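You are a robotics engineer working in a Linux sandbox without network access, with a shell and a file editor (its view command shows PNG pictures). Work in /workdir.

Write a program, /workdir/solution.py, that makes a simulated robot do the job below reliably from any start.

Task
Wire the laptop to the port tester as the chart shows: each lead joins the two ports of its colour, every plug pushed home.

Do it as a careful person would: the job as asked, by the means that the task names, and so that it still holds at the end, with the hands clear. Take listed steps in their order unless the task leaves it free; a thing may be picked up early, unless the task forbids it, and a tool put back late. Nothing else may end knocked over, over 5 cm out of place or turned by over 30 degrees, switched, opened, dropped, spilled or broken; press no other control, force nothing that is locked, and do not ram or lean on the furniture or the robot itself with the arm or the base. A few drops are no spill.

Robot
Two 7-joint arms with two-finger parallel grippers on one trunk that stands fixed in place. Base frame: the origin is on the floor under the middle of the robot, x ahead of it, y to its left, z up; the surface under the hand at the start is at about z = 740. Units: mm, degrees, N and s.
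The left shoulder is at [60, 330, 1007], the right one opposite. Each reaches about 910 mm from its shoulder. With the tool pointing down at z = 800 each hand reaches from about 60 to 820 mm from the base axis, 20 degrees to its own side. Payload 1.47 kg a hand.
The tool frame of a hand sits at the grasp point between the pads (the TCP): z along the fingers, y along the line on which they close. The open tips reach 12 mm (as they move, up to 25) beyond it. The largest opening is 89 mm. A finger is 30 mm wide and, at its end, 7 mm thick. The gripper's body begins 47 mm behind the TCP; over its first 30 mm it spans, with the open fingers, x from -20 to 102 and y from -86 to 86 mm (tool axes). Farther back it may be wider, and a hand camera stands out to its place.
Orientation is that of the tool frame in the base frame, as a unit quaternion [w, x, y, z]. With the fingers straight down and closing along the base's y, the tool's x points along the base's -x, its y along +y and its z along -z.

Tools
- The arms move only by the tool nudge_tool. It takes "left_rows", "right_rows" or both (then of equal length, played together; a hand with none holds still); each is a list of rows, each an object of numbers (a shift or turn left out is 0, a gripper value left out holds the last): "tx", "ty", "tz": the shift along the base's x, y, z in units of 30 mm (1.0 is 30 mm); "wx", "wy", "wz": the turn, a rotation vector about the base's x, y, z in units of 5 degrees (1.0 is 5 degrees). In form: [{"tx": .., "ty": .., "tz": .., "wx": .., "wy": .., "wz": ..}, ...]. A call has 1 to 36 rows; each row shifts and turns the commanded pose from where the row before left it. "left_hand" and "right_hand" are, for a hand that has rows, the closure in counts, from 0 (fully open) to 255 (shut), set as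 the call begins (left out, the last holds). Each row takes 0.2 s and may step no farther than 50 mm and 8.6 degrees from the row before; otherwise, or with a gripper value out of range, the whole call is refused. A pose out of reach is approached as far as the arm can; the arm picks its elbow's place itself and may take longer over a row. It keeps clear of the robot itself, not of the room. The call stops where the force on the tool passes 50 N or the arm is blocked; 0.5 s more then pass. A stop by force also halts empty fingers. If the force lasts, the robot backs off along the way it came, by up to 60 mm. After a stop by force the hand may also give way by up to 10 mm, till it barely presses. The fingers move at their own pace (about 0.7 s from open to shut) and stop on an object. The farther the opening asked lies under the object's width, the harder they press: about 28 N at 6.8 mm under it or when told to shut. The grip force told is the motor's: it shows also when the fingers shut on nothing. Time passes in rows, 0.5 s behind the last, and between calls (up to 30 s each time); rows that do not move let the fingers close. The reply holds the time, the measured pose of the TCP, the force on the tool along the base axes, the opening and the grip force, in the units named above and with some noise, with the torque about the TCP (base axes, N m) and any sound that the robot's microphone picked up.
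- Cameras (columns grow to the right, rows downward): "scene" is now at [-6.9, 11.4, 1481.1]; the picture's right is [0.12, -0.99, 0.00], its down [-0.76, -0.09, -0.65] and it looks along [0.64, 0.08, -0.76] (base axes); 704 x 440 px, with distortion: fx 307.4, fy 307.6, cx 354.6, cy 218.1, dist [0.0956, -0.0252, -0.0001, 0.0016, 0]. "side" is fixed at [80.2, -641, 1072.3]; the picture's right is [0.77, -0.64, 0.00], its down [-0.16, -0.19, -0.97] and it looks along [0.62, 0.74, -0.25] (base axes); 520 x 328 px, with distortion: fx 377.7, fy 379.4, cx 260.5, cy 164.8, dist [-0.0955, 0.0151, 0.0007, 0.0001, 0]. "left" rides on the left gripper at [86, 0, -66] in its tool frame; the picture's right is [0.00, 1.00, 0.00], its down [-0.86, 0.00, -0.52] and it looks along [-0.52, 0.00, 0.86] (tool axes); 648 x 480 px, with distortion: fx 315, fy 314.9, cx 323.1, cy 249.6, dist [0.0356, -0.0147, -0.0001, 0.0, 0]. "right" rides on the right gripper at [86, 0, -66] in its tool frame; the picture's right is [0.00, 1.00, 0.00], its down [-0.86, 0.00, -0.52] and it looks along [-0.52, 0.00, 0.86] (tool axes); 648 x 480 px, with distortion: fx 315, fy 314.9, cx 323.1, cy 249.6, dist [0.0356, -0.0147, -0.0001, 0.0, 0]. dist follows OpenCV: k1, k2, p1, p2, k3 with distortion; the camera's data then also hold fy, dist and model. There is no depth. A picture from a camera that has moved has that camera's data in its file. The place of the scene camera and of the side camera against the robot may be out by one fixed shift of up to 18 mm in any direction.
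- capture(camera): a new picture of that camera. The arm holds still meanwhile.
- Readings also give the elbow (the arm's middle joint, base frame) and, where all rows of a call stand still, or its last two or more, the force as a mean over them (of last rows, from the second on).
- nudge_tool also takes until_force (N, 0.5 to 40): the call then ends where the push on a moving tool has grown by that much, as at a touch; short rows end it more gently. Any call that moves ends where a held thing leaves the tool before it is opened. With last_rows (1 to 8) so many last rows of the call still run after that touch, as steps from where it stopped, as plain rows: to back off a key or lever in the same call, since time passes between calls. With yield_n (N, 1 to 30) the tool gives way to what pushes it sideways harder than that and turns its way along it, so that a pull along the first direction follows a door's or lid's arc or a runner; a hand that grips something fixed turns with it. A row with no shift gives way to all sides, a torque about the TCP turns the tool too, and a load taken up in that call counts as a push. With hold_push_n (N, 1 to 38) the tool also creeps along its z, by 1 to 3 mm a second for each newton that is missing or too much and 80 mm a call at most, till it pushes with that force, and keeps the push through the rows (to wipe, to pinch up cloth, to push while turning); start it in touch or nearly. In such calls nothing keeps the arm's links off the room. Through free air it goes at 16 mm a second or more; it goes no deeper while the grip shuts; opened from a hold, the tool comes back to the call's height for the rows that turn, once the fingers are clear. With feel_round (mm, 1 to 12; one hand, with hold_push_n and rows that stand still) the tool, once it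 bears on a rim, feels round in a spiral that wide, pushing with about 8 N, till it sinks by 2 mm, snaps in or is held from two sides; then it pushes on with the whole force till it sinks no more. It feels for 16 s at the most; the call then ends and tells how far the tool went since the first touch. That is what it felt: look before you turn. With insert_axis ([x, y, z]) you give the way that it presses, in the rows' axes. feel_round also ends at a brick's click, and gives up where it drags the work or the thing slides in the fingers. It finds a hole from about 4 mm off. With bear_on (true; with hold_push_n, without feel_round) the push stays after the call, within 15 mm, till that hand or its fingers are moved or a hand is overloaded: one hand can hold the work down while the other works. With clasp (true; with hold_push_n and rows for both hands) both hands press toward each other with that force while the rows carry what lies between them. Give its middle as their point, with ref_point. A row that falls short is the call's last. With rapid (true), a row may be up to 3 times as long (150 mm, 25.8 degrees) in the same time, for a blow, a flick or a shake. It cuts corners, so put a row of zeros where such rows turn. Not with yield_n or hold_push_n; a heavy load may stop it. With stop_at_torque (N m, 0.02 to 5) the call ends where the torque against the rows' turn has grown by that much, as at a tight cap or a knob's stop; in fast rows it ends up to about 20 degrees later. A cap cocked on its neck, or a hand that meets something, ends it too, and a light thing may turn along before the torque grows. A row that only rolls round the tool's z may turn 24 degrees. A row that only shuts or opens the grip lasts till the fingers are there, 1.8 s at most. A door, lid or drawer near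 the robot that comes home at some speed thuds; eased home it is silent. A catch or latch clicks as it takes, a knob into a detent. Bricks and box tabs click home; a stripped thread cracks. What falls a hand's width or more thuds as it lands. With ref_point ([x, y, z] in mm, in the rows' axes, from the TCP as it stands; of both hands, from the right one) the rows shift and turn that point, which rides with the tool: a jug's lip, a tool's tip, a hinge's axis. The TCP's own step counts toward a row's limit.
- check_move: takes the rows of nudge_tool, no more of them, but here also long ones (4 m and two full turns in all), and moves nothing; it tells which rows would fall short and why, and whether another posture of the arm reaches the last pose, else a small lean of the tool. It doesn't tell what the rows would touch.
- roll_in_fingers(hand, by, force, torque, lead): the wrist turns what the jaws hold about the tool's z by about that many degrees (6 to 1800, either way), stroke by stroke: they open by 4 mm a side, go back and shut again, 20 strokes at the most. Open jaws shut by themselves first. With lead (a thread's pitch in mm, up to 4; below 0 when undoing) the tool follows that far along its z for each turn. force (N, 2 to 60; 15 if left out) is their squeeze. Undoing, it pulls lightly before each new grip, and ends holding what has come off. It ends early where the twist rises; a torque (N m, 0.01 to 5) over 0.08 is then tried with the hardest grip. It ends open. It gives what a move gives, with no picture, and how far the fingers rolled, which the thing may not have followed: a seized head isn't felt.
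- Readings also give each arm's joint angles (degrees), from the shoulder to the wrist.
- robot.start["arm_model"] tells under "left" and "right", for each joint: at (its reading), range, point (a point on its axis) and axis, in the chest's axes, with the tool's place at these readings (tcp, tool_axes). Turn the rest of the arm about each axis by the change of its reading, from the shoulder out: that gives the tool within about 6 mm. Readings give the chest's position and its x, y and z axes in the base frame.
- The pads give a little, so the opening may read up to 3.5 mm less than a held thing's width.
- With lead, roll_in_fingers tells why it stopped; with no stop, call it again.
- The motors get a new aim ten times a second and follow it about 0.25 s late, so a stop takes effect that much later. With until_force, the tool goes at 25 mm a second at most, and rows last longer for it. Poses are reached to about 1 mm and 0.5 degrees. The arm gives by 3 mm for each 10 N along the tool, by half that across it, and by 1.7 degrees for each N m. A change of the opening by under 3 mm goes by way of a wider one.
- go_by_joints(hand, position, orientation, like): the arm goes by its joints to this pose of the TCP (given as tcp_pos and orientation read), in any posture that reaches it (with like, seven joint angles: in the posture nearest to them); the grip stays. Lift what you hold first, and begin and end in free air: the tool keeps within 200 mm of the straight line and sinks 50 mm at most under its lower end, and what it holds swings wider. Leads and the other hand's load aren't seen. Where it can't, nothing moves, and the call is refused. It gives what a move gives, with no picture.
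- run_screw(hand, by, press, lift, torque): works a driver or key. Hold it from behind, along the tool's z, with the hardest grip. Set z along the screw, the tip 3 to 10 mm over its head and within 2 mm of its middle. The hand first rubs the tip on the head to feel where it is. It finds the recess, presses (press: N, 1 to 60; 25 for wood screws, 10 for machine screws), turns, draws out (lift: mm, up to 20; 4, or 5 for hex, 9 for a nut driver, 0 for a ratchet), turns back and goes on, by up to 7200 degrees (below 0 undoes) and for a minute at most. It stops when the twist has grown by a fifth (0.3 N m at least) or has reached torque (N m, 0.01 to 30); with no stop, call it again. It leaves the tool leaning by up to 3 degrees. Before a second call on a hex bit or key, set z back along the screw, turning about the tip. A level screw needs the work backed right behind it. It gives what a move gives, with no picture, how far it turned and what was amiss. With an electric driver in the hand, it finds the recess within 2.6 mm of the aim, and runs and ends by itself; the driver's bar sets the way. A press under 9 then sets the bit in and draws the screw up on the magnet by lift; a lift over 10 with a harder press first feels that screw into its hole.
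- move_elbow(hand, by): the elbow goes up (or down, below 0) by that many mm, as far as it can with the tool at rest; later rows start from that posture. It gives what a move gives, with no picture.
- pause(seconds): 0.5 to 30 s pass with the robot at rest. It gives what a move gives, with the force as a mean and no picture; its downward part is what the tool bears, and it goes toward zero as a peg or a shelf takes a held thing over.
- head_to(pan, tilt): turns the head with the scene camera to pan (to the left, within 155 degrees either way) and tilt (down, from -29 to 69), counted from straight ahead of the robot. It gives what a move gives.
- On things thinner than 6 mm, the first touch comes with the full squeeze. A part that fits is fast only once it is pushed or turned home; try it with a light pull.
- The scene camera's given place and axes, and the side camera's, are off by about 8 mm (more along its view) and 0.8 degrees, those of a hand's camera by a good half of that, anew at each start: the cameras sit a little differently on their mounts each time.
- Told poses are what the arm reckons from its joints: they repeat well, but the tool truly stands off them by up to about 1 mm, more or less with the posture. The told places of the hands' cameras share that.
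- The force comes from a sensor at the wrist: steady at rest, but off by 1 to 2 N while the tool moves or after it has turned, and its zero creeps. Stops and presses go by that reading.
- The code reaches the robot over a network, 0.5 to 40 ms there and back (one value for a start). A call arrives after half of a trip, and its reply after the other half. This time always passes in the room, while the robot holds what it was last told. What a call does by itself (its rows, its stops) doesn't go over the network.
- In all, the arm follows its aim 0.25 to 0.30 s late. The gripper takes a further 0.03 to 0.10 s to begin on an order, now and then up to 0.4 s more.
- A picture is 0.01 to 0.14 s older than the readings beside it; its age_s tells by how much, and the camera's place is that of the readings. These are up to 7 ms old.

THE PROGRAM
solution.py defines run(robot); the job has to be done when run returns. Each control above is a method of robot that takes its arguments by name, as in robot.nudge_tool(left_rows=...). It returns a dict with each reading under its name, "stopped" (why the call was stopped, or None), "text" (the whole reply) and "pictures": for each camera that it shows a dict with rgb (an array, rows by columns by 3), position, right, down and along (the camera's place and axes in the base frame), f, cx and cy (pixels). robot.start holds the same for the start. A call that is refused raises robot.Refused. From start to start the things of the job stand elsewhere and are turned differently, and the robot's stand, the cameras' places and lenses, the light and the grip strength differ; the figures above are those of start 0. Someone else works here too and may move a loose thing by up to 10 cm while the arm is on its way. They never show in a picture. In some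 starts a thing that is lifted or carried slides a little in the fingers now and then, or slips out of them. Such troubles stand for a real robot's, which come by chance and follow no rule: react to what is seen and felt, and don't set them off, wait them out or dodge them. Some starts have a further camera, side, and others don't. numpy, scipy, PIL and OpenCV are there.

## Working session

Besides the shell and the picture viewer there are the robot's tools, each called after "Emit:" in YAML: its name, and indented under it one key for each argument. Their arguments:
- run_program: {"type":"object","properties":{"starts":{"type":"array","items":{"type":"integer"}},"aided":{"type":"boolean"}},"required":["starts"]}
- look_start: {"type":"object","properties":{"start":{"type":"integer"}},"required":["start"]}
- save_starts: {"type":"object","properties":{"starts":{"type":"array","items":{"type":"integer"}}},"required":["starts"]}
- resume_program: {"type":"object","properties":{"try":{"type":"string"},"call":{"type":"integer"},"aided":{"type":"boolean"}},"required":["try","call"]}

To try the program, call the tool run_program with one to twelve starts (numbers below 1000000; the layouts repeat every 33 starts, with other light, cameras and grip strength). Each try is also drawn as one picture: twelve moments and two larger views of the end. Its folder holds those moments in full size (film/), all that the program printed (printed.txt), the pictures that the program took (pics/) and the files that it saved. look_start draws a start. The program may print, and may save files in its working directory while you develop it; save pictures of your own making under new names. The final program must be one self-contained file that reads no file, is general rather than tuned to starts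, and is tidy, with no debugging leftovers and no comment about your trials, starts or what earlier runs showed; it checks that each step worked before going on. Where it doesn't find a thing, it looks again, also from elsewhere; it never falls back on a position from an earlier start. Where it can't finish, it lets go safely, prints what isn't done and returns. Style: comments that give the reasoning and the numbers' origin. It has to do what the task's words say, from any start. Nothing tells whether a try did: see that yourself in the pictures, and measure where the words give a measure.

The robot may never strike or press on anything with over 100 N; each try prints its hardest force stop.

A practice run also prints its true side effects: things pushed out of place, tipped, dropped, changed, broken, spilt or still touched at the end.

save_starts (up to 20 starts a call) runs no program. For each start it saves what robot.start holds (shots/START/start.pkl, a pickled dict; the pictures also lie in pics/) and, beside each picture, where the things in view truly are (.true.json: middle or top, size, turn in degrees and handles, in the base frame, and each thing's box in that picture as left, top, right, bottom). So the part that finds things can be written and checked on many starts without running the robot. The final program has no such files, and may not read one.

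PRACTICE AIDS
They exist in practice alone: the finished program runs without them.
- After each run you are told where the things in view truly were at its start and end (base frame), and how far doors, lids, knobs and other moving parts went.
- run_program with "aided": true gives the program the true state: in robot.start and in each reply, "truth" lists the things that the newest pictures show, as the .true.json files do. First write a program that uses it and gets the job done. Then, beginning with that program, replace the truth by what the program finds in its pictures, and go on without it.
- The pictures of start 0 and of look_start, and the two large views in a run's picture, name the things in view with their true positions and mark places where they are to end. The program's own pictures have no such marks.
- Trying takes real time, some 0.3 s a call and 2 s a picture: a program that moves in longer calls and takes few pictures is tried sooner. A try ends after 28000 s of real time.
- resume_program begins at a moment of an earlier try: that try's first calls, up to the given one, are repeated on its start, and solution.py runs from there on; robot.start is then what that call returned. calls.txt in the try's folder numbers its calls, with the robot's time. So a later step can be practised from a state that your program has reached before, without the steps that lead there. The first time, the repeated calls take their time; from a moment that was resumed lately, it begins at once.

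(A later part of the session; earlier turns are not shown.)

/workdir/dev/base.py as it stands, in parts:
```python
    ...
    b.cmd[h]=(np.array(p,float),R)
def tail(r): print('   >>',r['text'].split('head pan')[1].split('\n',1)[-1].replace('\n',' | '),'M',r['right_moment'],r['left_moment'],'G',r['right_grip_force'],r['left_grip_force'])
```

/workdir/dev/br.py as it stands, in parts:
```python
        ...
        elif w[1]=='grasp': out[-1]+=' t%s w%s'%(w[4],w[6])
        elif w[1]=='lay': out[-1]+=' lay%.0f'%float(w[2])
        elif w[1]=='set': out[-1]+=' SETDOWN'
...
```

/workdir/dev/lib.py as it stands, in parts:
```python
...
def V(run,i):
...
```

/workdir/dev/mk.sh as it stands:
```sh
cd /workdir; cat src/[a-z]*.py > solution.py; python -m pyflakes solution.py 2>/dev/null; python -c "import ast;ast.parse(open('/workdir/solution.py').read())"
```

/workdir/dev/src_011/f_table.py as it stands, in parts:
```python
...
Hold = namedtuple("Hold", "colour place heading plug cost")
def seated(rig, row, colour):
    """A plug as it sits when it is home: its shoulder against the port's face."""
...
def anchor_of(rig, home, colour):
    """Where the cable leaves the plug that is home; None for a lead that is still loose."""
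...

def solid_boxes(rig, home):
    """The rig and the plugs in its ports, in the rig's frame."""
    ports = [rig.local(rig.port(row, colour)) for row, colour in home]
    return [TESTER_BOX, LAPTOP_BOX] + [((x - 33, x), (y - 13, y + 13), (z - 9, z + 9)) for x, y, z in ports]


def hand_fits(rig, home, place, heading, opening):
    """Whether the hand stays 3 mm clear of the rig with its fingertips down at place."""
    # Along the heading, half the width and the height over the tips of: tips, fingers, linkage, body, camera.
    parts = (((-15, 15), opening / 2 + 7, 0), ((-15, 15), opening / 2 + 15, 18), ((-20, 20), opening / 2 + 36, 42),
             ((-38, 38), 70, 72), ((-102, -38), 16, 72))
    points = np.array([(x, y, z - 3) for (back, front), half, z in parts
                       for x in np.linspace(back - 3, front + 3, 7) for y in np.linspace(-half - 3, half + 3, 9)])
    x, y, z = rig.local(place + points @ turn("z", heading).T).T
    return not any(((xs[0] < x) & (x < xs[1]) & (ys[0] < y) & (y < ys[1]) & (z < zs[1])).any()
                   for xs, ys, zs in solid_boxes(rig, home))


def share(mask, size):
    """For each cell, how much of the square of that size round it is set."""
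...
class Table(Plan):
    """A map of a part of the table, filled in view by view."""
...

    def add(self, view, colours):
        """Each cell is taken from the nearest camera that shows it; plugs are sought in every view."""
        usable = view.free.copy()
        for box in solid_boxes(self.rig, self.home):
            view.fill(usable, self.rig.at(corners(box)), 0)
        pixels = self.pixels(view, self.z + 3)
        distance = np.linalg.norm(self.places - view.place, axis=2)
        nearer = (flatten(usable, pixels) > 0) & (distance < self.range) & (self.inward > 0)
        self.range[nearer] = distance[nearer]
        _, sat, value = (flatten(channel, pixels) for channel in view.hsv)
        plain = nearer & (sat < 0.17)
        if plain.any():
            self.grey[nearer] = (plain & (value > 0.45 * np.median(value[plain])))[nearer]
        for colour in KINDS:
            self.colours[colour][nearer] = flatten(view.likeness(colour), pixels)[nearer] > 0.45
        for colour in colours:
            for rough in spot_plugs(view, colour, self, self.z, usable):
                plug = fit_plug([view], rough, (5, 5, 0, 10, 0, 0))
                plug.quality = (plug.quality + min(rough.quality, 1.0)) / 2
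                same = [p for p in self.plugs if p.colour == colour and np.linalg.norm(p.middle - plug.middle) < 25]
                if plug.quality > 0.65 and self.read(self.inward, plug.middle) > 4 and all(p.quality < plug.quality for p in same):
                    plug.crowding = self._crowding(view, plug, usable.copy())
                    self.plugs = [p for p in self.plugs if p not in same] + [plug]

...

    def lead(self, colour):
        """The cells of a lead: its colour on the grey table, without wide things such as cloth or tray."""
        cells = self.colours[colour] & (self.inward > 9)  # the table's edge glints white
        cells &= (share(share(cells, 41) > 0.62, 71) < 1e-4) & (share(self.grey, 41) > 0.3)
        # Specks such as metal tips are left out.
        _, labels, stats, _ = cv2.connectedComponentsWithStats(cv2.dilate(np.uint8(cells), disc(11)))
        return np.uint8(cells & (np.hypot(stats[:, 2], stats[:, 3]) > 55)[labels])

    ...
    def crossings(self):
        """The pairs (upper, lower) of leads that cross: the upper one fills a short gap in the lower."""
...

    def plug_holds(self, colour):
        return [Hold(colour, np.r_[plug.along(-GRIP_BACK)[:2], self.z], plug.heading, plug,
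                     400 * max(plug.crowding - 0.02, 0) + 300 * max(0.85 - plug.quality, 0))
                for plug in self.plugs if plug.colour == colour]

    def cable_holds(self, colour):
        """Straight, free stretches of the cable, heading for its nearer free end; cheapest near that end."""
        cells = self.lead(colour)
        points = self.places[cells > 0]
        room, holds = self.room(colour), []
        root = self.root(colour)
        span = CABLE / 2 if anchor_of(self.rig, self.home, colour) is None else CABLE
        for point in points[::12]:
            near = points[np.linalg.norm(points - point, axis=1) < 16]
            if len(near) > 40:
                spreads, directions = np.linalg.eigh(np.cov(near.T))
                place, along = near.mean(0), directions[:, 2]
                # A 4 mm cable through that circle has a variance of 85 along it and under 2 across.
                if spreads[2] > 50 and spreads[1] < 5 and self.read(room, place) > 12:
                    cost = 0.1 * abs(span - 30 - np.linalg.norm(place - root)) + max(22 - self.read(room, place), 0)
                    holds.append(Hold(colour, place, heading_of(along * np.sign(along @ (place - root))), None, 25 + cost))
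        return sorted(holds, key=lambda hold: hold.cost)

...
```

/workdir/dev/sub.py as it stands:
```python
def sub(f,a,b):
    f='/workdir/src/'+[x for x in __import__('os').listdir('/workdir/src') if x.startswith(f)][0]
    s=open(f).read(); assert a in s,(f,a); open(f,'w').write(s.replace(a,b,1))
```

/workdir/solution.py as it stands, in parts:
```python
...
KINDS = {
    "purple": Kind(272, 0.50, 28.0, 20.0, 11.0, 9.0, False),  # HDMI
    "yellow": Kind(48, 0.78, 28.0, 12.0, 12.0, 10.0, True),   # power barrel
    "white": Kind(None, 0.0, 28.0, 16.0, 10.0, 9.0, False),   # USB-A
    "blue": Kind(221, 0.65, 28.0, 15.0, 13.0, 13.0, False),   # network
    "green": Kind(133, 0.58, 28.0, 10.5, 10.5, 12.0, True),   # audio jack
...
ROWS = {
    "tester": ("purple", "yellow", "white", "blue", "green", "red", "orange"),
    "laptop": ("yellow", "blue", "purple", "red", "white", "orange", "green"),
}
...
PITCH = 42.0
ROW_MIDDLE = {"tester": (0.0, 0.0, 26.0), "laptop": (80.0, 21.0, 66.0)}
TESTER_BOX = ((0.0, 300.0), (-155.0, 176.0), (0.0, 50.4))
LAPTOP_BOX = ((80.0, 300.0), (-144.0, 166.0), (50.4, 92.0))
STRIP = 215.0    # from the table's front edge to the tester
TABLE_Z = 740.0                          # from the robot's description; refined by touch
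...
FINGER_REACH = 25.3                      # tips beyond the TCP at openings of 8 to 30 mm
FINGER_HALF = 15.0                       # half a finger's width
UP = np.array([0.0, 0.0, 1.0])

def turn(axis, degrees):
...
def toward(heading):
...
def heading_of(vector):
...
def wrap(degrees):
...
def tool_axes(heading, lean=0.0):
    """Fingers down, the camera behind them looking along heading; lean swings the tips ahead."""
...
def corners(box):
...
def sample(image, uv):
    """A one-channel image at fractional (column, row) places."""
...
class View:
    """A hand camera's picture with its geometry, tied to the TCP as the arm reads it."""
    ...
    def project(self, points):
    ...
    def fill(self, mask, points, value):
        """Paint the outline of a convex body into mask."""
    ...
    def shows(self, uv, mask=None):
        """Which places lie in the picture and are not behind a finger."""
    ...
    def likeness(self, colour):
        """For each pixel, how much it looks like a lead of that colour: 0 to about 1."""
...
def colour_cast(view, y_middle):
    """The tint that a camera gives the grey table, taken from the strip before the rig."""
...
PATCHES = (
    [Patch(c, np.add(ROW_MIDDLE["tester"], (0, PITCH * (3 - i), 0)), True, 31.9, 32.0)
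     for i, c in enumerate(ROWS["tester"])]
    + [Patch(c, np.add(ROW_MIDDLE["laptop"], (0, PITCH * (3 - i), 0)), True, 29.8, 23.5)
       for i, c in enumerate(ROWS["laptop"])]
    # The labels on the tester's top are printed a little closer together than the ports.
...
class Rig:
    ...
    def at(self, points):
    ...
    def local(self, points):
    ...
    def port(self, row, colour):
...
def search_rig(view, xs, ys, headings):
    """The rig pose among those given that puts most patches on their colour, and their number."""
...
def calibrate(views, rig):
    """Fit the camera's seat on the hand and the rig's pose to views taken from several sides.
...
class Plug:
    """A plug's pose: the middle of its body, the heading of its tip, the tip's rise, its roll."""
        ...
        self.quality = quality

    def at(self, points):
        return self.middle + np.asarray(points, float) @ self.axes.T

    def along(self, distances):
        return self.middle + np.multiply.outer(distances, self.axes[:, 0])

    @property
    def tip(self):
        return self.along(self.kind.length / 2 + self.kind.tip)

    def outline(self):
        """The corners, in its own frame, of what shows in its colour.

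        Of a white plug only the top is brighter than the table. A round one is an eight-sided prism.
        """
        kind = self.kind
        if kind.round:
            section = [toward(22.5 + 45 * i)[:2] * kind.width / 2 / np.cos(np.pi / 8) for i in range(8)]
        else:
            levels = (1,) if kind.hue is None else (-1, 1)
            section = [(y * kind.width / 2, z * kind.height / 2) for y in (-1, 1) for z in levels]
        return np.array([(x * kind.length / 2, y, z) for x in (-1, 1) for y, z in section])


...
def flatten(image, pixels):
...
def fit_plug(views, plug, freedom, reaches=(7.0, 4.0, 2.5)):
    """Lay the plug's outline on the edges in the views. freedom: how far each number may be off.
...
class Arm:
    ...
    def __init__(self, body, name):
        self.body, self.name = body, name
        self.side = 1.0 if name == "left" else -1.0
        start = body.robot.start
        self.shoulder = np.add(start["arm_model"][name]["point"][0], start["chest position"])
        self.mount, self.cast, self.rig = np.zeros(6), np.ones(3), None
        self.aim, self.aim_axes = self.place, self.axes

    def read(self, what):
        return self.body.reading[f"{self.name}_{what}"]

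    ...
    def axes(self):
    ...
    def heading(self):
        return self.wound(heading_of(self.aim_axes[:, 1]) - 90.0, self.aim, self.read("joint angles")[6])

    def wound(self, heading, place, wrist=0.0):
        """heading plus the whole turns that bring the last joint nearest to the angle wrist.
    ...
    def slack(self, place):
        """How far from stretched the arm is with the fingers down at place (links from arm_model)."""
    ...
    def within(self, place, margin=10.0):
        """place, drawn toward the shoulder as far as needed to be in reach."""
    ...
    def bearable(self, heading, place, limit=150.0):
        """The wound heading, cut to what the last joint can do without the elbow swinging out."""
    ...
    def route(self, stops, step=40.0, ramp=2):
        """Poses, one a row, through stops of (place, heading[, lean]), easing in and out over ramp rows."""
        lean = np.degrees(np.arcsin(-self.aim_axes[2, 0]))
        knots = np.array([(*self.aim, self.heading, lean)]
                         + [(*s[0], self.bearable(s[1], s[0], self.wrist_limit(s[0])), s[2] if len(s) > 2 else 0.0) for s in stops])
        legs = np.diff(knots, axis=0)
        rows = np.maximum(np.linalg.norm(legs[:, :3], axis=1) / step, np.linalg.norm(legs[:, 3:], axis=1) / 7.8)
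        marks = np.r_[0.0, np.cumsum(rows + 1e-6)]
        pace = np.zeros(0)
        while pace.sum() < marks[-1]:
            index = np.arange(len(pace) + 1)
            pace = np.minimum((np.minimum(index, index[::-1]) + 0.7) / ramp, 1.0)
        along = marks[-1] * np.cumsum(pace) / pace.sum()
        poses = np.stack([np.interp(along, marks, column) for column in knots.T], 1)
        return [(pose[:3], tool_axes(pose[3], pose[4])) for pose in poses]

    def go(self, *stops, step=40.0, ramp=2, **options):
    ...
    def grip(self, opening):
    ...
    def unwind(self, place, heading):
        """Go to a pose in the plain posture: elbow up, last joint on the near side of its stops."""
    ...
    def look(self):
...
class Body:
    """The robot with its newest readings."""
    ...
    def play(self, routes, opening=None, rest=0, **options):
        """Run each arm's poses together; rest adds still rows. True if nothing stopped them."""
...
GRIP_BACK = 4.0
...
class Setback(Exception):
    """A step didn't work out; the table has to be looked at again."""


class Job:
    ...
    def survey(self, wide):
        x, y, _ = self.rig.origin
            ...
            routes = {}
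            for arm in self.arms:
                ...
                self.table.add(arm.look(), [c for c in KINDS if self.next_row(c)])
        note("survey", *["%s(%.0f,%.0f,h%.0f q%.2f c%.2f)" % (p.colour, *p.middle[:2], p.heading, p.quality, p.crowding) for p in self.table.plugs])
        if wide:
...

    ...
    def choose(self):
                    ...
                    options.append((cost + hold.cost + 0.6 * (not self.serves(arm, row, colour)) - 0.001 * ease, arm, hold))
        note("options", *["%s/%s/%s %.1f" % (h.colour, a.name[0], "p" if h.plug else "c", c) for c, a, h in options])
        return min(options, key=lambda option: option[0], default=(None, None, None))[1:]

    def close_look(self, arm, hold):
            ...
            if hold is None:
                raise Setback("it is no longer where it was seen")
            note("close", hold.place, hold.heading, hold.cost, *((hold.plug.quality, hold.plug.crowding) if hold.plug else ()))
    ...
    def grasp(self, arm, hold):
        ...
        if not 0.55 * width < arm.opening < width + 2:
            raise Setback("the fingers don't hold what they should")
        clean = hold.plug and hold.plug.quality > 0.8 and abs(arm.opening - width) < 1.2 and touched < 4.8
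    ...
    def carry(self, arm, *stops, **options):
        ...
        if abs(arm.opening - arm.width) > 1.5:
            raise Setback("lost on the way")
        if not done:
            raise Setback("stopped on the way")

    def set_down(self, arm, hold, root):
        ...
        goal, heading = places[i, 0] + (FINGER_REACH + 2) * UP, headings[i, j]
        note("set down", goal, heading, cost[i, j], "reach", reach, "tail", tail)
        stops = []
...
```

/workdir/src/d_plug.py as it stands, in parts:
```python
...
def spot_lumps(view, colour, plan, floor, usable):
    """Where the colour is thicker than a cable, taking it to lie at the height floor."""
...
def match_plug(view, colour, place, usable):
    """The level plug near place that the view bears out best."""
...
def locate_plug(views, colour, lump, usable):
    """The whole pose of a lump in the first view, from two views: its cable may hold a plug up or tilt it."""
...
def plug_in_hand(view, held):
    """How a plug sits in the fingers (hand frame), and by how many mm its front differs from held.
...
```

```bash
cd /workdir && cat > /tmp/ed2.py <<'E'
exec(open('/workdir/dev/sub.py').read())
s=open('/workdir/src/f_table.py').read()
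a=s.index('    def add(self, view, colours):'); b=s.index('    def lead(self, colour):')
s=s[:a]+'''    def add(self, view):
        """Each cell is taken from the nearest camera that shows it."""
        pixels = self.pixels(view, self.z + 3)
        distance = np.linalg.norm(self.places - view.place, axis=2)
        nearer = (flatten(self.unmasked(view), pixels) > 0) & (distance < self.range) & (self.inward > 0)
        self.range[nearer] = distance[nearer]
        _, sat, value = (flatten(channel, pixels) for channel in view.hsv)
        plain = nearer & (sat < 0.17)
        if plain.any():
            self.grey[nearer] = (plain & (value > 0.45 * np.median(value[plain])))[nearer]
        for colour in KINDS:
            self.colours[colour][nearer] = flatten(view.likeness(colour), pixels)[nearer] > 0.45

    def unmasked(self, view, colour="white"):
        """The pixels that show no fixed thing of that colour. Much of the rig is white, so all of it counts."""
        boxes = solid_boxes(self.rig, self.home)
        if colour != "white":
            boxes = plug_boxes(self.rig, [port for port in self.home if port[1] == colour])
            for patch in PATCHES:
                half = (4, 19, 19) if patch.upright else (12, 19, 2)
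                boxes += [np.add(patch.middle, np.outer((-1, 1), half)).T] * (patch.colour == colour)
        usable = view.free.copy()
        for box in boxes:
            view.fill(usable, self.rig.at(corners(box)), 0)
        return usable

    def _lumps(self, view, colour, usable):
        """Lumps of a colour, without those on the floor or on the chart behind the laptop."""
        lumps = [(lump, *self.rig.local(lump)) for lump in spot_lumps(view, colour, self, self.z, usable)]
        return [lump for lump, x, y, _ in lumps if x > 2 - STRIP and (x < 220 or abs(y) > 200)]

    def spot_plugs(self, view, colour):
        """Note what may be plugs in one view, taking them to lie flat on the table."""
        usable = self.unmasked(view, colour)
        for lump in self._lumps(view, colour, usable):
            rough = match_plug(view, colour, lump, usable)
            if rough.quality > 0.5:
                plug = fit_plug([view], rough, (5, 5, 0, 10, 0, 0))
                plug.quality = (plug.quality + min(rough.quality, 1.0)) / 2
                self._keep(view, plug, 0.45)

    def locate_plugs(self, views, colour):
        """Note the plugs that two views agree on, however they lie."""
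        usable = self.unmasked(views[0], colour)
        for lump in self._lumps(views[0], colour, usable):
            self._keep(views[0], locate_plug(views, colour, lump, usable), 0.55)

    def _keep(self, view, plug, least):
        same = [p for p in self.plugs if p.colour == plug.colour and np.linalg.norm(p.middle - plug.middle) < 35]
        if plug.quality > max([least] + [p.quality for p in same]):
            plug.crowding = self._crowding(view, plug)
            self.plugs = [p for p in self.plugs if p not in same] + [plug]

    def _crowding(self, view, plug):
        """The share of the fingers' landing places, left and right of a plug, that leads take up."""
        kind, usable = plug.kind, self.unmasked(view)
        view.fill(usable, plug.at(corners([(-size / 2 - 2, size / 2 + 2) for size in kind[2:5]])), 0)
        spots = [(x - GRIP_BACK, side * (kind.width / 2 + y), 3 - kind.height / 2)
                 for x in range(-17, 18) for y in range(2, 13) for side in (-1, 1)]
        uv = view.project(plug.middle + spots @ turn("z", plug.heading).T)
        taken = np.any([sample(view.likeness(colour), uv) > 0.5 for colour in KINDS], 0)
        return float(np.mean(taken & view.shows(uv, usable)))

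'''+s[b:]
a=s.index('    def plug_holds'); b=s.index('    def cable_holds')
s=s[:a]+'''    def plug_holds(self, colour):
        holds = []
        for plug in self.plugs:
            if plug.colour == colour:
                # Metal noses are as grey as the table, so the crowding misses them.
                noses = sum(np.linalg.norm(other.tip - plug.along(-GRIP_BACK)) < 26 for other in self.plugs if other is not plug)
                cost = 300 * max(plug.crowding - 0.02, 0) + 30 * noses + 60 * max(0.85 - plug.quality, 0)
                holds.append(hold_on(plug, self.z, cost))
        return holds

'''+s[b:]
a=s.index('def solid_boxes'); b=s.index('def hand_fits')
s=s[:a]+'''def hold_on(plug, table, cost=0.0):
    """The fingertips come level with the plug's underside."""
    place = plug.along(-GRIP_BACK) + tool_axes(plug.heading, plug.rise)[:, 2] * plug.kind.height / 2
    return Hold(plug.colour, np.r_[place[:2], max(place[2], table)], plug.heading, plug, cost)


def plug_boxes(rig, home):
    """The plugs in their ports, in the rig's frame."""
    ports = [rig.local(rig.port(row, colour)) for row, colour in home]
    return [((x - 33, x), (y - 13, y + 13), (z - 9, z + 9)) for x, y, z in ports]


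def solid_boxes(rig, home):
    return [TESTER_BOX, LAPTOP_BOX] + plug_boxes(rig, home)


'''+s[b:]
open('/workdir/src/f_table.py','w').write(s)
sub('a','UP = np.array','GRIP_BACK = 6.0                          # grip behind a plug\'s middle: its shoulder stands 5 mm proud\nUP = np.array')
sub('e','''        self.aim, self.aim_axes = self.place, self.axes

    def read''','''        self.aim, self.aim_axes = self.place, self.axes
        self.width = self.held = None  # of what it holds: the opening, and a plug's pose in the hand frame

    def read''')
sub('e','''    @property
    def heading(self):''','''    @property
    def holding(self):
        return self.width is not None and abs(self.opening - self.width) < 1.5

    @property
    def lean(self):
        return np.degrees(np.arcsin(-self.aim_axes[2, 0]))

    @property
    def heading(self):''')
sub('e','''        lean = np.degrees(np.arcsin(-self.aim_axes[2, 0]))
        knots = np.array([(*self.aim, self.heading, lean)]''','''        knots = np.array([(*self.aim, self.heading, self.lean)]''')
E
python /tmp/ed2.py
cat > src/g_job.py <<'E'
# ----------------------------------------------------------------------------------------------
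# The job
# ----------------------------------------------------------------------------------------------

HANG = 312.0
HANG_BACK = 50.0
LAY_SPAN = 270.0
OVER_LOOPS = 135.0


class Setback(Exception):
    """A step didn't work out; the table has to be looked at again."""


def port_y(row, colour):
    return ROW_MIDDLE[row][1] + PITCH * (3 - ROWS[row].index(colour))


def neighbours(colour, finished):
    """To which sides of a tester port finished leads run by, half a pitch off and 40 mm higher."""
    offsets = [port_y("laptop", other) - port_y("tester", colour) for other in finished]
    return [np.sign(offset) for offset in offsets if abs(offset) < PITCH]


def spans(lead, colour):
    """Whether the tester port of that colour lies between the two ports of a lead."""
    y = port_y("tester", colour)
    return (port_y("tester", lead) - y) * (port_y("laptop", lead) - y) < 0


class Job:
    def __init__(self, robot):
        self.body = Body(robot)
        self.arms = self.body.arms
        self.home = set()
        self.misses = []
        self.crossings = set()
        self.twisted = {}
        self.rig = self.table = None

    def other(self, arm):
        return self.arms[arm is self.arms[0]]

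    def park(self, arm):
        place = np.array([400.0, arm.side * 560.0, 1020.0])
        if np.linalg.norm(arm.aim - place) > 10:
            arm.go((place, arm.side * 160.0), step=48)

    def find_rig(self):
        for arm in self.arms:
            arm.unwind(np.array([470.0, arm.side * 230.0, 1000.0]), arm.side * 15.0)
        for heading in (15.0, 50.0, 90.0):
            found = []
            for arm in self.arms:
                arm.go((arm.aim, arm.side * heading))
                view = arm.look()
                view = View(view.picture, arm.place, arm.opening, arm.mount, colour_cast(view, 0.0))
                found.append(search_rig(view, np.arange(500, 760, 4.0), np.arange(-450, 450, 4.0), np.arange(-12, 12.1, 3)))
            rig, count = max(found, key=lambda pair: pair[1])
            note("rig", rig.origin, [c for _, c in found])
            if count > 6:
                return rig
        raise Setback("the tester is not to be seen")

    def get_ready(self):
        rig = self.find_rig()
        for arm in self.arms:
            self.park(self.other(arm))
            for _ in range(3):
                y = arm.side * np.clip(arm.side * rig.origin[1] + 20, -80, 150) - rig.origin[1]
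                poses = ((-35, 70, 5), (10, 125, 5), (-50, 170, 15), (-30, 150, 70), (-20, 150, 125), (-20, 150, 180))
                views = []
                for x, z, heading in poses if abs(arm.heading) < 90 else poses[::-1]:
                    arm.go((rig.at((x, y, z)), arm.side * heading), opening=22, rest=2)
                    views.append(arm.look())
                arm.cast = np.median([colour_cast(view, rig.origin[1]) for view in views], 0)
                views = [View(view.picture, view.tcp, arm.opening, np.zeros(6), arm.cast) for view in views]
                arm.go((rig.at((-110, y, z)), arm.heading), (rig.at((-110, y, FINGER_REACH + 16)), arm.side * max(abs(arm.heading), 30)))
                arm.shift(-22 * UP, step=1, until_force=3)
                if abs(arm.place[2] - FINGER_REACH - TABLE_Z) < 2.5:
                    rig.origin[2] = arm.place[2] - FINGER_REACH
                arm.shift(150 * UP)
                arm.mount, arm.rig, agreed = calibrate(views, rig)
                note("share", agreed, arm.cast)
                if agreed > 0.6:
                    break
                rig = self.find_rig()
                self.park(self.other(arm))
            else:
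                raise Setback("the tester's ports can't be measured")
        self.rig = Rig(*np.mean([(*arm.rig.origin, arm.rig.heading) for arm in self.arms], 0))
        self.twisted = {colour: not self.serves(self.looper(colour), "laptop", colour) for colour in KINDS}

    def next_row(self, colour):
        return next((row for row in ROWS if (row, colour) not in self.home), None)

    def survey(self, wide):
        x, y, _ = self.rig.origin
        self.table = Table(self.rig, self.home, (x - STRIP - 20, x + (330 if wide else 120)), (y - 520, y + 600))
        for x, y, heading in ((50, 256, 90), (-30, 230, 180))[not wide:]:
            routes = {}
            for arm in self.arms:
                place = arm.within(self.rig.at((x, arm.side * y, 260)))
                if abs(arm.read("joint angles")[2]) > 45:
                    arm.unwind(arm.within(np.r_[arm.aim[:2], place[2]], 30), arm.bearable(arm.heading, arm.aim, 140))
                routes[arm] = arm.route([(place, arm.side * heading)])
            self.body.play(routes, opening=0, rest=1)
            for arm in self.arms:
                view = arm.look()
                self.table.add(view)
                for colour in filter(self.next_row, KINDS):
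                    self.table.spot_plugs(view, colour)
        note("survey", *["%s(%.0f,%.0f,h%.0f q%.2f c%.2f)" % (p.colour, *p.middle[:2], p.heading, p.quality, p.crowding) for p in self.table.plugs])
        if wide:
            self.crossings = self.table.crossings()

    def serves(self, arm, row, colour):
        return arm.slack(hold_on(seated(self.rig, row, colour), 0).place + FINGER_REACH * UP) > 0

    def looper(self, colour):
        """The arm that turns the laptop plug round by the side on which its port lies."""
        return self.arms[port_y("laptop", colour) < port_y("tester", colour)]

    def fits(self, arm, hold):
        opening = (hold.plug.kind.width if hold.plug else 6) + 8
        heading = arm.wound(hold.heading, hold.place)
        return (arm.slack(hold.place + FINGER_REACH * UP) > 8 and abs(arm.bearable(heading, hold.place, 160) - heading) < 1
                and hand_fits(self.rig, self.home, hold.place, hold.heading, opening))

    def order_costs(self):
        """For each lead that isn't in the tester yet: the trouble of the best order that begins with it."""
        loose = [colour for colour in ROWS["tester"] if self.next_row(colour) == "tester"]
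        costs = {}
        for order in permutations(loose):
            finished, cost = [colour for colour in KINDS if colour not in loose], 0.0
            for index, colour in enumerate(order):
                cost += 2 * len(neighbours(colour, finished)) ** 2
                cost += 12 * sum(self.twisted[lead] and spans(lead, colour) for lead in finished)
                cost += 8 * sum((upper, colour) in self.crossings for upper in order[index + 1:])
                finished.append(colour)
            if order:
                costs[order[0]] = min(cost, costs.get(order[0], cost))
        return {colour: cost - min(costs.values()) for colour, cost in costs.items()}

    def dearer(self, holds):
        """Holds in the order of their cost, those that have failed before made dearer."""
        def misses(hold):
            return sum(3 + 27 * (bool(miss.plug) == bool(hold.plug) and np.linalg.norm((miss.place - hold.place)[:2]) < 25)
                       for miss in self.misses if miss.colour == hold.colour)

        return sorted((hold._replace(cost=hold.cost + misses(hold)) for hold in holds), key=lambda hold: hold.cost)

    def choose(self):
        options, order = [], self.order_costs()
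        for colour in filter(self.next_row, KINDS):
            row, loose = self.next_row(colour), anchor_of(self.rig, self.home, colour) is None
            holds = self.dearer(self.table.plug_holds(colour) + self.table.cable_holds(colour))
            for arm in self.arms:
                hold = next((hold for hold in holds if self.fits(arm, hold)), None)
                if hold:
                    cost = hold.cost + 5 * (not self.serves(arm, row, colour)) - 0.001 * arm.slack(hold.place)
                    if loose:
                        cost += 80 + order[colour] + 0.15 * self.lay_spot(arm, colour)[-1]
                    else:
                        cost += 2 * (arm is not self.looper(colour))
                    options.append((cost, arm, hold))
        note("options", *["%s/%s/%s %.1f" % (h.colour, a.name[0], "p" if h.plug else "c", c) for c, a, h in options], order)
        return min(options, key=lambda option: option[0], default=(None, None, None))[1:]

    def look_twice(self, arm, hold):
        """Two views of a hold, 90 mm apart. The hand stays 55 mm ahead, so that its shadow misses it."""
        height = max(self.rig.origin[2] + OVER_LOOPS, hold.place[2] + 105)
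        over = np.r_[(hold.place + 55 * toward(hold.heading))[:2], height]
        aside = 45 * toward(hold.heading + 90)
        aside *= np.copysign(1.0, aside @ (over - arm.shoulder))
        outer = arm.within(over + aside)
        views = []
        for place in sorted((outer, arm.within(outer - 2 * aside)), key=lambda p: np.linalg.norm(p - arm.aim)):
            arm.go((place, arm.bearable(arm.wound(hold.heading, hold.place), place)), opening=25, rest=1)
            views.append(arm.look())
        return views

    def close_look(self, arm, hold):
        for _ in range(3):
            views = self.look_twice(arm, hold)
            near, again = (Table(arm.rig, self.home, *[(c - 130, c + 130) for c in hold.place[:2]]) for _ in views)
            if hold.plug:
                near.locate_plugs(views, hold.colour)
                holds = near.plug_holds(hold.colour)
            else:
                near.add(views[0])
                again.add(views[1])
                # The two maps agree only where the cable lies on the table.
                lying = share(again.lead(hold.colour), 3)
                holds = [h._replace(heading=hold.heading + (h.heading - hold.heading + 90) % 180 - 90)
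                         for h in self.dearer(near.cable_holds(hold.colour)) if again.read(lying, h.place) > 0.4]
            holds.sort(key=lambda h: h.cost + 0.2 * np.linalg.norm(h.place - hold.place))
            former, hold = hold, next((h for h in holds if self.fits(arm, h)), None)
            if hold is None:
                raise Setback("it is no longer where it was seen")
            note("close", hold.place - arm.rig.origin[2] * UP, hold.heading, hold.cost, *((hold.plug.pose, hold.plug.quality, hold.plug.crowding) if hold.plug else ()))
            if np.linalg.norm(hold.place - former.place) < 25 and abs(wrap(hold.heading - former.heading)) < 25:
                break
        return hold

    def grasp(self, arm, hold):
        plug, table = hold.plug, arm.rig.origin[2]
        width, height = (plug.kind.width, plug.kind.height) if plug else (4.0, 6.0)
        heading = arm.wound(hold.heading, hold.place)
        lean = np.clip(plug.rise, -35, 20) if plug and abs(plug.rise) > 7 else 0.0
        goal = hold.place - FINGER_REACH * tool_axes(heading, lean)[:, 2]
        on_table = hold.place[2] < table + 1.5 and not lean
        over = arm.within(np.r_[goal[:2], max(table + OVER_LOOPS - 10, goal[2] + 40)], 2)
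        if not arm.go((over, heading, lean), (goal + (height + 3) * UP, heading, lean), opening=max(width, 6) + 8, step=30):
            raise Setback("the hand doesn't get there")
        free = arm.shift(-(height + 3 + 4 * on_table) * UP, step=1.5, until_force=3)
        early = arm.place[2] - goal[2]
        if not free:
            arm.shift((arm.place[2] + (0.7 if early < 1.5 else 1.5) - arm.aim[2]) * UP)
        if early > height - 4:
            note("grasp", hold.colour, "touched", early, "w", arm.opening)
            raise Setback("a finger has landed on something")
        arm.shift(np.zeros(3), opening=0, rest=2)
        if plug and arm.opening > width + 1.5 and early < 1.5:
            arm.grip(width + 8)
            arm.shift(4 * UP)
            arm.shift(np.zeros(3), opening=0, rest=2)
        note("grasp", hold.colour, "touched", early, "w", arm.opening, arm.read("grip_force"), arm.place[2] - FINGER_REACH - table)
        if not 0.6 * min(width, height) < arm.opening < width + 2 or arm.read("grip_force") < 8:
            raise Setback("the fingers don't hold what they should")
        arm.width, arm.held = arm.opening, None
        if plug and abs(arm.opening - width) < 1.1:
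            middle = (plug.middle - arm.place) @ arm.axes @ FLIP * (1, 0, 1)
            arm.held = Plug(plug.colour, (*middle, 0, plug.rise - lean, 0))

    def check_grip(self, arm):
        """Look between the fingers; if the plug has slid or tilted there, reckon with its new seat."""
        seen, shift = plug_in_hand(arm.look(), arm.held)
        note("inhand", shift, seen.rise - arm.held.rise, seen.quality, arm.held.pose)
        return seen if seen.quality > 0.5 and (abs(shift) > 1.3 or abs(seen.rise - arm.held.rise) > 7) else arm.held

    def carry(self, arm, *stops, **options):
        done = arm.go(*stops, **options)
        if not arm.holding:
            raise Setback("lost on the way")
        if not done:
            raise Setback("stopped on the way")

    def let_go(self, arm, wider=10.0):
        arm.grip(arm.opening + wider)
        arm.width = arm.held = None
        height = max(arm.aim[2], self.rig.origin[2] + OVER_LOOPS + 15)
        arm.go((arm.within(np.r_[arm.aim[:2], height], 3), arm.heading, arm.lean))

    def set_down(self, arm, hold, root):
        colour, table = hold.colour, self.table
        anchor = anchor_of(self.rig, self.home, colour)
        if anchor is None:
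            reach, tail = np.linalg.norm((arm.aim - root)[:2]), 30.0 if hold.plug else 80.0
        else:
            reach = 255.0 if hold.plug else np.linalg.norm(hold.place - anchor)
            tail = 30.0 if hold.plug else np.clip(290 - reach, 60, 150)
        places = table.places[::8, ::8].reshape(-1, 1, 3)
        bends = np.arange(-75.0, 76.0, 15.0)
        headings = arm.wound(heading_of(places - root) + bends, places)
        ends = places + (tail - 20) * toward(headings)
        room = table.room(colour)
        spare = reach - 8 - 0.25 * abs(bends) - np.linalg.norm(places - root, axis=2)
        cost = (3 * np.maximum(30 - table.read(room, places), 0) + 3 * np.maximum(45 - table.read(room, ends), 0)
                + np.maximum(70 - np.minimum(table.read(table.inward, places), table.read(table.inward, ends)), 0) ** 1.3
                + 0.1 * abs(np.linalg.norm((places - arm.aim)[..., :2], axis=2) - 60) + 0.1 * abs(bends)
                + 0.05 * abs(headings - arm.heading) + 2 * np.maximum(self.rig.local(ends)[..., 0] + 50, 0))
        cost += 0.3 * np.maximum(spare, 0) + (0 if anchor is None else 1000 * (spare < 0))
        cost += 1000 * (arm.slack(places + FINGER_REACH * UP) < 15) + 1000 * (arm.bearable(headings, places) != headings)
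        takers = [a for a in self.arms if self.serves(a, self.next_row(colour), colour)]
        cost += 3 * np.maximum(40 - np.max([a.slack(ends + FINGER_REACH * UP) for a in takers], 0), 0)
        for index in np.argsort(cost, axis=None)[:300]:
            i, j = np.unravel_index(index, cost.shape)
            if hand_fits(self.rig, self.home, places[i, 0], headings[i, j], arm.width + 10):
                break
        on_side = hold.plug and arm.width < hold.plug.kind.width - 1.1
        goal, heading = places[i, 0] + (FINGER_REACH + (35 if on_side else 2)) * UP, headings[i, j]
        lean = np.clip(-arm.held.rise, -25, 25) if arm.held else 0.0
        note("set down", goal, heading, cost[i, j], "reach", reach, "tail", tail)
        stops = []
        for part, turned in ((0.1, 0.0), (0.5, 0.35), (0.9, 0.75)):
            place = np.r_[(arm.aim + part * (goal - arm.aim))[:2], table.z + OVER_LOOPS]
            if anchor is not None:
                taut = np.linalg.norm(place - 22 * UP - anchor) / (reach - 12)
                place = anchor + 22 * UP + (place - 22 * UP - anchor) / max(taut, 1.0)
            stops.append((arm.within(place), arm.heading + turned * (heading - arm.heading)))
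        self.carry(arm, *stops, (goal + 12 * UP, heading, lean), step=20)
        arm.shift(-12 * UP, step=2, until_force=3)
        self.let_go(arm, 25.0 if on_side else 10.0)

    def lay_spot(self, arm, colour):
        table = self.table
        anchor = np.r_[anchor_of(self.rig, {("tester", colour)}, colour)[:2], table.z]
        runs = np.arange(-89.0, 90.0, 2.0)
        tips = anchor - LAY_SPAN * toward(runs)
        headings = arm.bearable(runs, tips + 80 * toward(runs), 145)
        # Plugging in drags the free plug 20 mm along, and the cable's spring moves it outward, a round one most.
        rests = tips + 20 * toward(runs) - (35 if KINDS[colour].round else 8) * self.rig.axes[:, 0]
        room = table.room(colour)
        free = np.min([table.read(room, rests + back * toward(runs + 12 * np.sign(runs))) + 0.3 * max(back - 45, 0)
                       for back in range(0, 121, 15)], 0)
        cost = 2 * np.maximum(42 - free, 0) + 0.05 * abs(headings - runs)
        cost += 0.02 * np.maximum(110 - table.read(table.inward, rests), 0) ** 1.8
        cost += 3 * np.maximum(-arm.slack(tips + HANG_BACK * toward(headings) + HANG * UP), 0)
        reaches = [a.slack(rests + 25 * toward(runs) + 25 * UP) > 25 for a in self.arms if self.serves(a, "laptop", colour)]
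        cost += 30 * ~np.any(reaches, 0) + 10 * ~np.all(reaches, 0)
        best = cost.argmin()
        return tips[best], headings[best], runs[best], cost[best]

    def lay_out(self, arm, colour):
        tip, last, run, cost = self.lay_spot(arm, colour)
        note("lay", cost, tip, last, run)
        first = arm.heading
        y = self.rig.local(arm.aim - 60 * toward(first))[1]
        top = arm.within(self.rig.at((-115, np.sign(y) * max(abs(y), 215) if abs(y) > 120 else y, HANG + 90)), 15)
        self.carry(arm, (arm.aim + 60 * UP, first), (top, arm.bearable(first, top)), step=25, ramp=4)

        def hand(along, height):
            return arm.within(tip + along * toward(run) + HANG_BACK * toward(last) + height * UP, 3)

        self.carry(arm, (hand(-20, HANG + 70), last), ramp=5.4)
        self.carry(arm, (hand(-20, HANG + 10), last), (hand(90, HANG - 27), last), (hand(170, HANG - 97), 0.7 * last),
                   (self.way_in(arm, colour, 122), self.rig.heading), step=22)
        return tip

    def way_in(self, arm, colour, height):
        """Where the hand comes down before a tester port: to the side of a lead that runs by."""
        aside = -12 * sum(neighbours(colour, [c for row, c in self.home if row == "laptop"]))
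        return arm.rig.at((-55, port_y("tester", colour) + aside, height))

    def plugged(self, arm, row, colour):
        """The TCP's place and the hand's lean with the held plug home."""
        lean = np.clip(-arm.held.rise, -5, 20)
        tip = seated(arm.rig, row, colour).tip
        return tip - tool_axes(arm.rig.heading, lean) @ FLIP @ arm.held.tip, lean

    def bring(self, arm, row, colour):
        rig, stops = arm.rig, []
        goal, lean = self.plugged(arm, row, colour)
        before = goal - 32 * rig.axes[:, 0]
        anchor = anchor_of(rig, self.home, colour)
        if anchor is not None:
            out = (arm.aim - anchor)[:2]
            lifted = np.r_[anchor[:2] + out * min(1.0, 195 / np.linalg.norm(out)), rig.origin[2] + OVER_LOOPS]
            via = rig.at((-70, rig.local((anchor + goal) / 2)[1], OVER_LOOPS + 10))
            above = np.r_[before[:2], rig.origin[2] + OVER_LOOPS - 5]
            stops = [(arm.aim + 20 * UP, arm.heading), (arm.within(lifted), arm.heading), (via, 0.4 * arm.heading), (above, rig.heading)]
        if row == "tester":
            stops += [(self.way_in(arm, colour, height), rig.heading, lean) for height in (122, goal[2] - rig.origin[2] + 4)]
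        self.carry(arm, *stops, (before, rig.heading, lean), rest=1, step=40 if row == "laptop" else 20)

    def insert(self, arm, row, colour):
        kind, ahead, grasped = KINDS[colour], arm.rig.axes[:, 0], arm.held
        for trial in range(2):
            arm.held = grasped if trial and arm.held is not grasped else self.check_grip(arm)
            goal, lean = self.plugged(arm, row, colour)
            if abs(arm.held.rise + lean) > 12 or arm.held.along(kind.length / 2)[0] < FINGER_HALF:
                break
            self.carry(arm, (goal - (kind.tip + 4) * ahead, arm.rig.heading, lean))
            arm.shift((kind.tip + 10) * ahead, step=1.5, until_force=6)
            told = self.body.told
            short = (goal - arm.place) @ ahead
            note("contact", row, colour, "short", short, "tip", kind.tip, "off", arm.place - goal)
            if short < kind.tip - 2.5:
                arm.shift((short + 14) * ahead, step=1.5, until_force=16)
                told += self.body.told
                if "snap" not in told:
                    note("JAM", (goal - arm.place) @ ahead)
                    arm.shift(goal - (kind.tip + 1) * ahead - arm.aim, step=3)
            if "snap" not in told:
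                arm.shift(np.zeros(3), rest=2, hold_push_n=20, feel_round=4, insert_axis=list(map(float, ahead)))
                told += self.body.told
            note("pushed", row, colour, "short", (goal - arm.place) @ ahead, "snap" in told, "off", arm.place - goal)
            arm.shift(arm.place - arm.aim - 0.5 * ahead)
            if "snap" in told:
                self.home.add((row, colour))
                self.let_go(arm, 7.0)
                return
            self.carry(arm, (goal - 32 * ahead, arm.rig.heading, lean), step=10)
        raise Setback("it doesn't go in")

    def attempt(self, arm, hold):
        colour, row = hold.colour, self.next_row(hold.colour)
        note("JOB", arm.name, colour, row, "plug" if hold.plug else "CABLE")
        self.park(self.other(arm))
        root = self.table.root(colour)
        hold = self.close_look(arm, hold)
        self.grasp(arm, hold)
        try:
            if arm.held and self.serves(arm, row, colour):
                arm.held = self.check_grip(arm)
                if anchor_of(self.rig, self.home, colour) is None:
                    root = self.lay_out(arm, colour)
                self.bring(arm, row, colour)
                self.insert(arm, row, colour)
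                if row == "laptop":
                    self.twisted[colour] = arm is not self.looper(colour)
                return True
        except Setback as setback:
            if not arm.holding:
                raise
            note("HELD", setback)
        self.set_down(arm, hold, root)
        return False

    def inspect(self):
        views = []
        for y in (95, 10, -75):
            place = self.rig.at((35, y, 180))
            arm = max(self.arms, key=lambda a: min(a.slack(place), 30) - 0.01 * np.linalg.norm(a.aim - place))
            self.park(self.other(arm))
            arm.go((arm.within(place), arm.bearable(arm.side * 5.0, place, 165)), opening=80, rest=1)
            views.append(arm.look())
        note("inspect")

    def work(self):
        wide = True
        for _ in range(26):
            if len(self.home) == 14:
                break
            self.survey(wide)
            arm, hold = self.choose()
            if hold is None:
                if wide:
                    break
                wide = True
                continue
            wide = False
            self.misses.append(hold)
            try:
                if self.attempt(arm, hold):
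                    self.misses = [miss for miss in self.misses if miss.colour != hold.colour]
            except Setback as setback:
                note("SETBACK", setback)
                wide = True
                arm.look()
                self.let_go(arm)
        self.inspect()
        self.survey(False)


def run(robot):
    job = Job(robot)
    job.get_ready()
    job.work()
    print(len(job.home), "home")
E
cat > src/z_debug.py <<'E'

import pickle, time, os, traceback
np.set_printoptions(suppress=True, precision=2, linewidth=200)
_T0=time.time(); _N=[0]; _C=[0]; _L=open('log.txt','w'); _B=[None]; _J=[None]
def _p(*a): print(*a,file=_L,flush=True)
def note(*a): _p('#',*[round(float(x),2) if isinstance(x,(float,np.floating)) else x for x in a])
def _state():
    j=_J[0]
    return dict(home=sorted(j.home),twisted={k:bool(v) for k,v in j.twisted.items()},arms=[None if a.rig is None else (a.mount.tolist(),a.cast.tolist(),[*a.rig.origin.tolist(),a.rig.heading]) for a in j.arms],call=_C[0])
def keep(arm,view):
    _N[0]+=1
    pickle.dump(dict(view.picture,rgb=cv2.imencode('.png',view.picture['rgb'])[1],mount=arm.mount,cast=arm.cast,opening=arm.opening,arm=arm.name,tcp=arm.place,rig=None if arm.rig is None else (*arm.rig.origin,arm.rig.heading),truth=_B[0],state=_state(),held=arm.held and (arm.held.colour,arm.held.pose)),open('p%03d.pkl'%_N[0],'wb'))
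    _p('  pic p%03d'%_N[0],arm.name)
    return view
def trace(arm,off,options):
    r=arm.body.reading
    _p('    >c%d t%.0f r%.0f'%(_C[0],r['clock'],time.time()-_T0),arm.name[0],arm.aim.round(1),'h%.0f'%arm.heading,'e',(arm.place-arm.aim).round(1),off.round(1),'F',arm.read('contact_force'),'w',arm.opening,np.round(arm.read('joint angles')).astype(int),r['text'].split('head pan')[1].partition('\n')[2].replace('\n',' | ').replace('the force on the tool changed by as much as was asked; the commanded pose now lies on the row\'s line, as far along as the tool got','touch')[:400])
class _Count:
    def __init__(s,r): s._r=r
    def __getattr__(s,k):
        v=getattr(s._r,k)
        if k in('start','Refused'): return v
        def f(**kw):
            _C[0]+=1; r=v(**kw)
            if k=='capture': _B[0]=r.get('truth')
            return r
        return f
_RESUME=None
_ready=Job.get_ready
def _get_ready(j):
    _J[0]=j
    if not _RESUME: return _ready(j)
    for a,(m,c,r) in zip(j.arms,_RESUME['arms']): a.mount,a.cast,a.rig=np.array(m),np.array(c),Rig(*r)
    j.rig=Rig(*np.mean([r for _,_,r in _RESUME['arms']],0)); j.home|=set(map(tuple,_RESUME['home'])); j.twisted=_RESUME['twisted']; _C[0]=_RESUME['call']
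Job.get_ready=_get_ready
_run=run
def run(robot):
    try: _run(_Count(robot))
    except Exception: _p(traceback.format_exc()); raise
E
cat > dev/rs.py <<'E'
# rs.py run pic [extra.py]: build solution.py to resume after that picture
import sys,pickle,os
s=pickle.load(open('/workdir/runs/%s/p%03d.pkl'%(sys.argv[1],int(sys.argv[2])),'rb'))['state']
os.system('sh /workdir/dev/mk.sh')
open('/workdir/solution.py','a').write('\n_RESUME=%r\n'%s+''.join(open(f).read() for f in sys.argv[3:]))
print('call',s['call'],len(s['home']),'home')
E
python - <<'E'
s=open('/workdir/dev/br.py').read()
s=s.replace("        elif w[1]=='lay':","""        elif w[1]=='close':
            n=list(map(float,re.findall(r'-?[\\d.]+',l)))
            if len(n)>6: out[-1]+=' z%.1f r%.0f/%.0f q%.2f'%(n[2],n[9],n[10],n[11])
        elif w[1]=='inhand': out[-1]+=' h(%.1f,%.0f)'%(float(w[2]),float(w[3]))+('MOVED' if abs(float(w[2]))>1.3 or abs(float(w[3]))>7 else '')
        elif w[1]=='lay':""")
open('/workdir/dev/br.py','w').write(s)
E
cat > dev/t5.py <<'E'
exec(open('/workdir/dev/lib.py').read())
import time,types
def fake(run,ids,home,wide=False):
    st=pickle.load(open('/workdir/shots/0/start.pkl','rb'))
    j=Job(types.SimpleNamespace(start=st)); vs=[V(run,i) for i in ids]
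    j.rig=vs[0].rig; j.home|=set(home)
    for a in j.arms: a.rig=j.rig
    j.twisted={c: not j.serves(j.looper(c),'laptop',c) for c in KINDS}
    x,y,_=j.rig.origin
    j.table=Table(j.rig,j.home,(x-235,x+(330 if wide else 120)),(y-520,y+600))
    for v in vs:
        j.table.add(v)
        for c in filter(j.next_row,KINDS): j.table.spot_plugs(v,c)
    print(["%s(%.0f,%.0f,h%.0f q%.2f c%.2f)" % (p.colour, *p.middle[:2], p.heading, p.quality, p.crowding) for p in j.table.plugs])
    if wide: j.crossings=j.table.crossings()
    return j
if __name__=='__main__':
  for run in('011_start3','011_start8'):
    t0=time.time(); j=fake(run,(17,18,19,20),[],True); print(time.time()-t0); t0=time.time()
    j.choose(); print(time.time()-t0)
  # stereo from a survey and a close view of one arm
  for run,a,b,c in(('011_start3',97,96,'purple'),('011_start3',91,90,'purple'),('011_start8',97,95,'green'),('011_start8',21,19,'purple'),('011_start8',37,35,'white')):
    vs=[V(run,a),V(run,b)]; t0=time.time()
    t=Table(vs[0].rig,set(),*[(x-130,x+130) for x in vs[0].place[:2]]); t.locate_plugs(vs,c); print([(p.pose,p.quality) for p in t.plugs],time.time()-t0)
E
python dev/t5.py
```

```text
['purple(492,102,h185 q0.99 c0.00)', 'purple(794,112,h1 q0.95 c0.00)', 'yellow(473,467,h175 q0.47 c0.14)', 'white(582,243,h180 q1.00 c0.00)', 'white(882,242,h-0 q0.99 c0.00)', 'white(941,103,h93 q0.71 c0.04)', 'blue(859,302,h345 q0.96 c0.00)', 'blue(746,419,h266 q0.53 c0.31)', 'blue(845,417,h240 q0.57 c0.39)', 'green(755,157,h29 q1.00 c0.00)', 'green(475,54,h204 q1.00 c0.00)', 'green(583,104,h10 q0.46 c0.00)', 'yellow(792,-356,h14 q1.00 c0.00)', 'red(878,-396,h13 q1.00 c0.00)', 'red(584,-464,h193 q0.95 c0.00)', 'orange(749,-301,h355 q1.00 c0.00)', 'yellow(587,440,h325 q0.63 c0.00)', 'white(422,506,h64 q0.48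 c0.10)', 'blue(565,377,h166 q0.98 c0.00)', 'yellow(497,-428,h194 q0.99 c0.00)', 'orange(446,-274,h176 q1.00 c0.00)']
  # cover {('green', 'purple'): 70, ('purple', 'green'): 60}
6.38918137550354
  # options purple/l/p 90.0 purple/r/p 88.6 yellow/l/p 99.7 yellow/r/p 89.0 white/l/p 92.3 blue/l/p 98.5 green/l/p 87.3 green/r/p 86.7 red/r/p 112.2 orange/r/p 97.7 {'purple': 8.0, 'yellow': 0.0, 'white': 2.0, 'blue': 6.0, 'green': 0.0, 'red': 30.0, 'orange': 18.0}
1.547041893005371
['purple(759,326,h15 q1.00 c0.00)', 'yellow(580,657,h278 q0.50 c0.29)', 'yellow(452,692,h185 q0.61 c0.11)', 'white(498,419,h185 q1.00 c0.00)', 'white(798,444,h5 q1.00 c0.00)', 'blue(849,480,h-2 q1.00 c0.00)', 'blue(764,621,h263 q0.50 c0.33)', 'blue(844,617,h235 q0.57 c0.38)', 'green(546,372,h184 q1.00 c0.00)', 'green(849,390,h3 q1.00 c0.00)', 'yellow(816,-221,h354 q1.00 c0.01)', 'yellow(514,-189,h175 q1.00 c0.00)', 'red(877,-228,h15 q1.00 c0.00)', 'red(585,-304,h193 q0.95 c0.00)', 'orange(765,-153,h348 q1.00 c0.00)', 'orange(508,-103,h347 q0.45 c0.00)', 'purple(468,248,h195 q1.00 c0.00)', 'yellow(537,649,h332 q0.46 c0.22)', 'yellow(482,665,h164 q0.48 c0.17)', 'white(418,708,h90 q0.62 c0.24)', 'blue(546,490,h178 q1.00 c0.00)', 'orange(467,-89,h168 q1.00 c0.00)']
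  # cover {}
6.84975004196167
  # options purple/l/p 91.7 purple/r/p 97.5 yellow/l/p 85.4 yellow/r/p 90.9 white/l/p 97.6 blue/l/p 96.3 green/l/p 92.4 red/r/p 94.2 orange/l/p 86.5 orange/r/p 88.1 {'purple': 12.0, 'yellow': 0.0, 'white': 12.0, 'blue': 6.0, 'green': 0.0, 'red': 6.0, 'orange': 6.0}
2.2482638359069824
[(array([ 476.15, -171.19,  754.08,  303.87,  -34.59,   -1.22]), 1.0)] 0.24254679679870605
[(array([452.1 , 217.57, 744.58,  85.49,   4.99,   3.93]), 0.9712838530540466)] 0.17550396919250488
[(array([551.57, 274.08, 750.41,  47.56, -21.66,   0.  ]), 1.0)] 0.5795464515686035
[(array([467.54, 246.9 , 745.33, 194.69,  -0.58,  -9.16]), 0.9741379022598267)] 0.19517183303833008
[(array([497.84, 419.25, 746.3 , 184.31,  -2.92, -10.4 ]), 0.9809523820877075)] 0.26006388664245605
```

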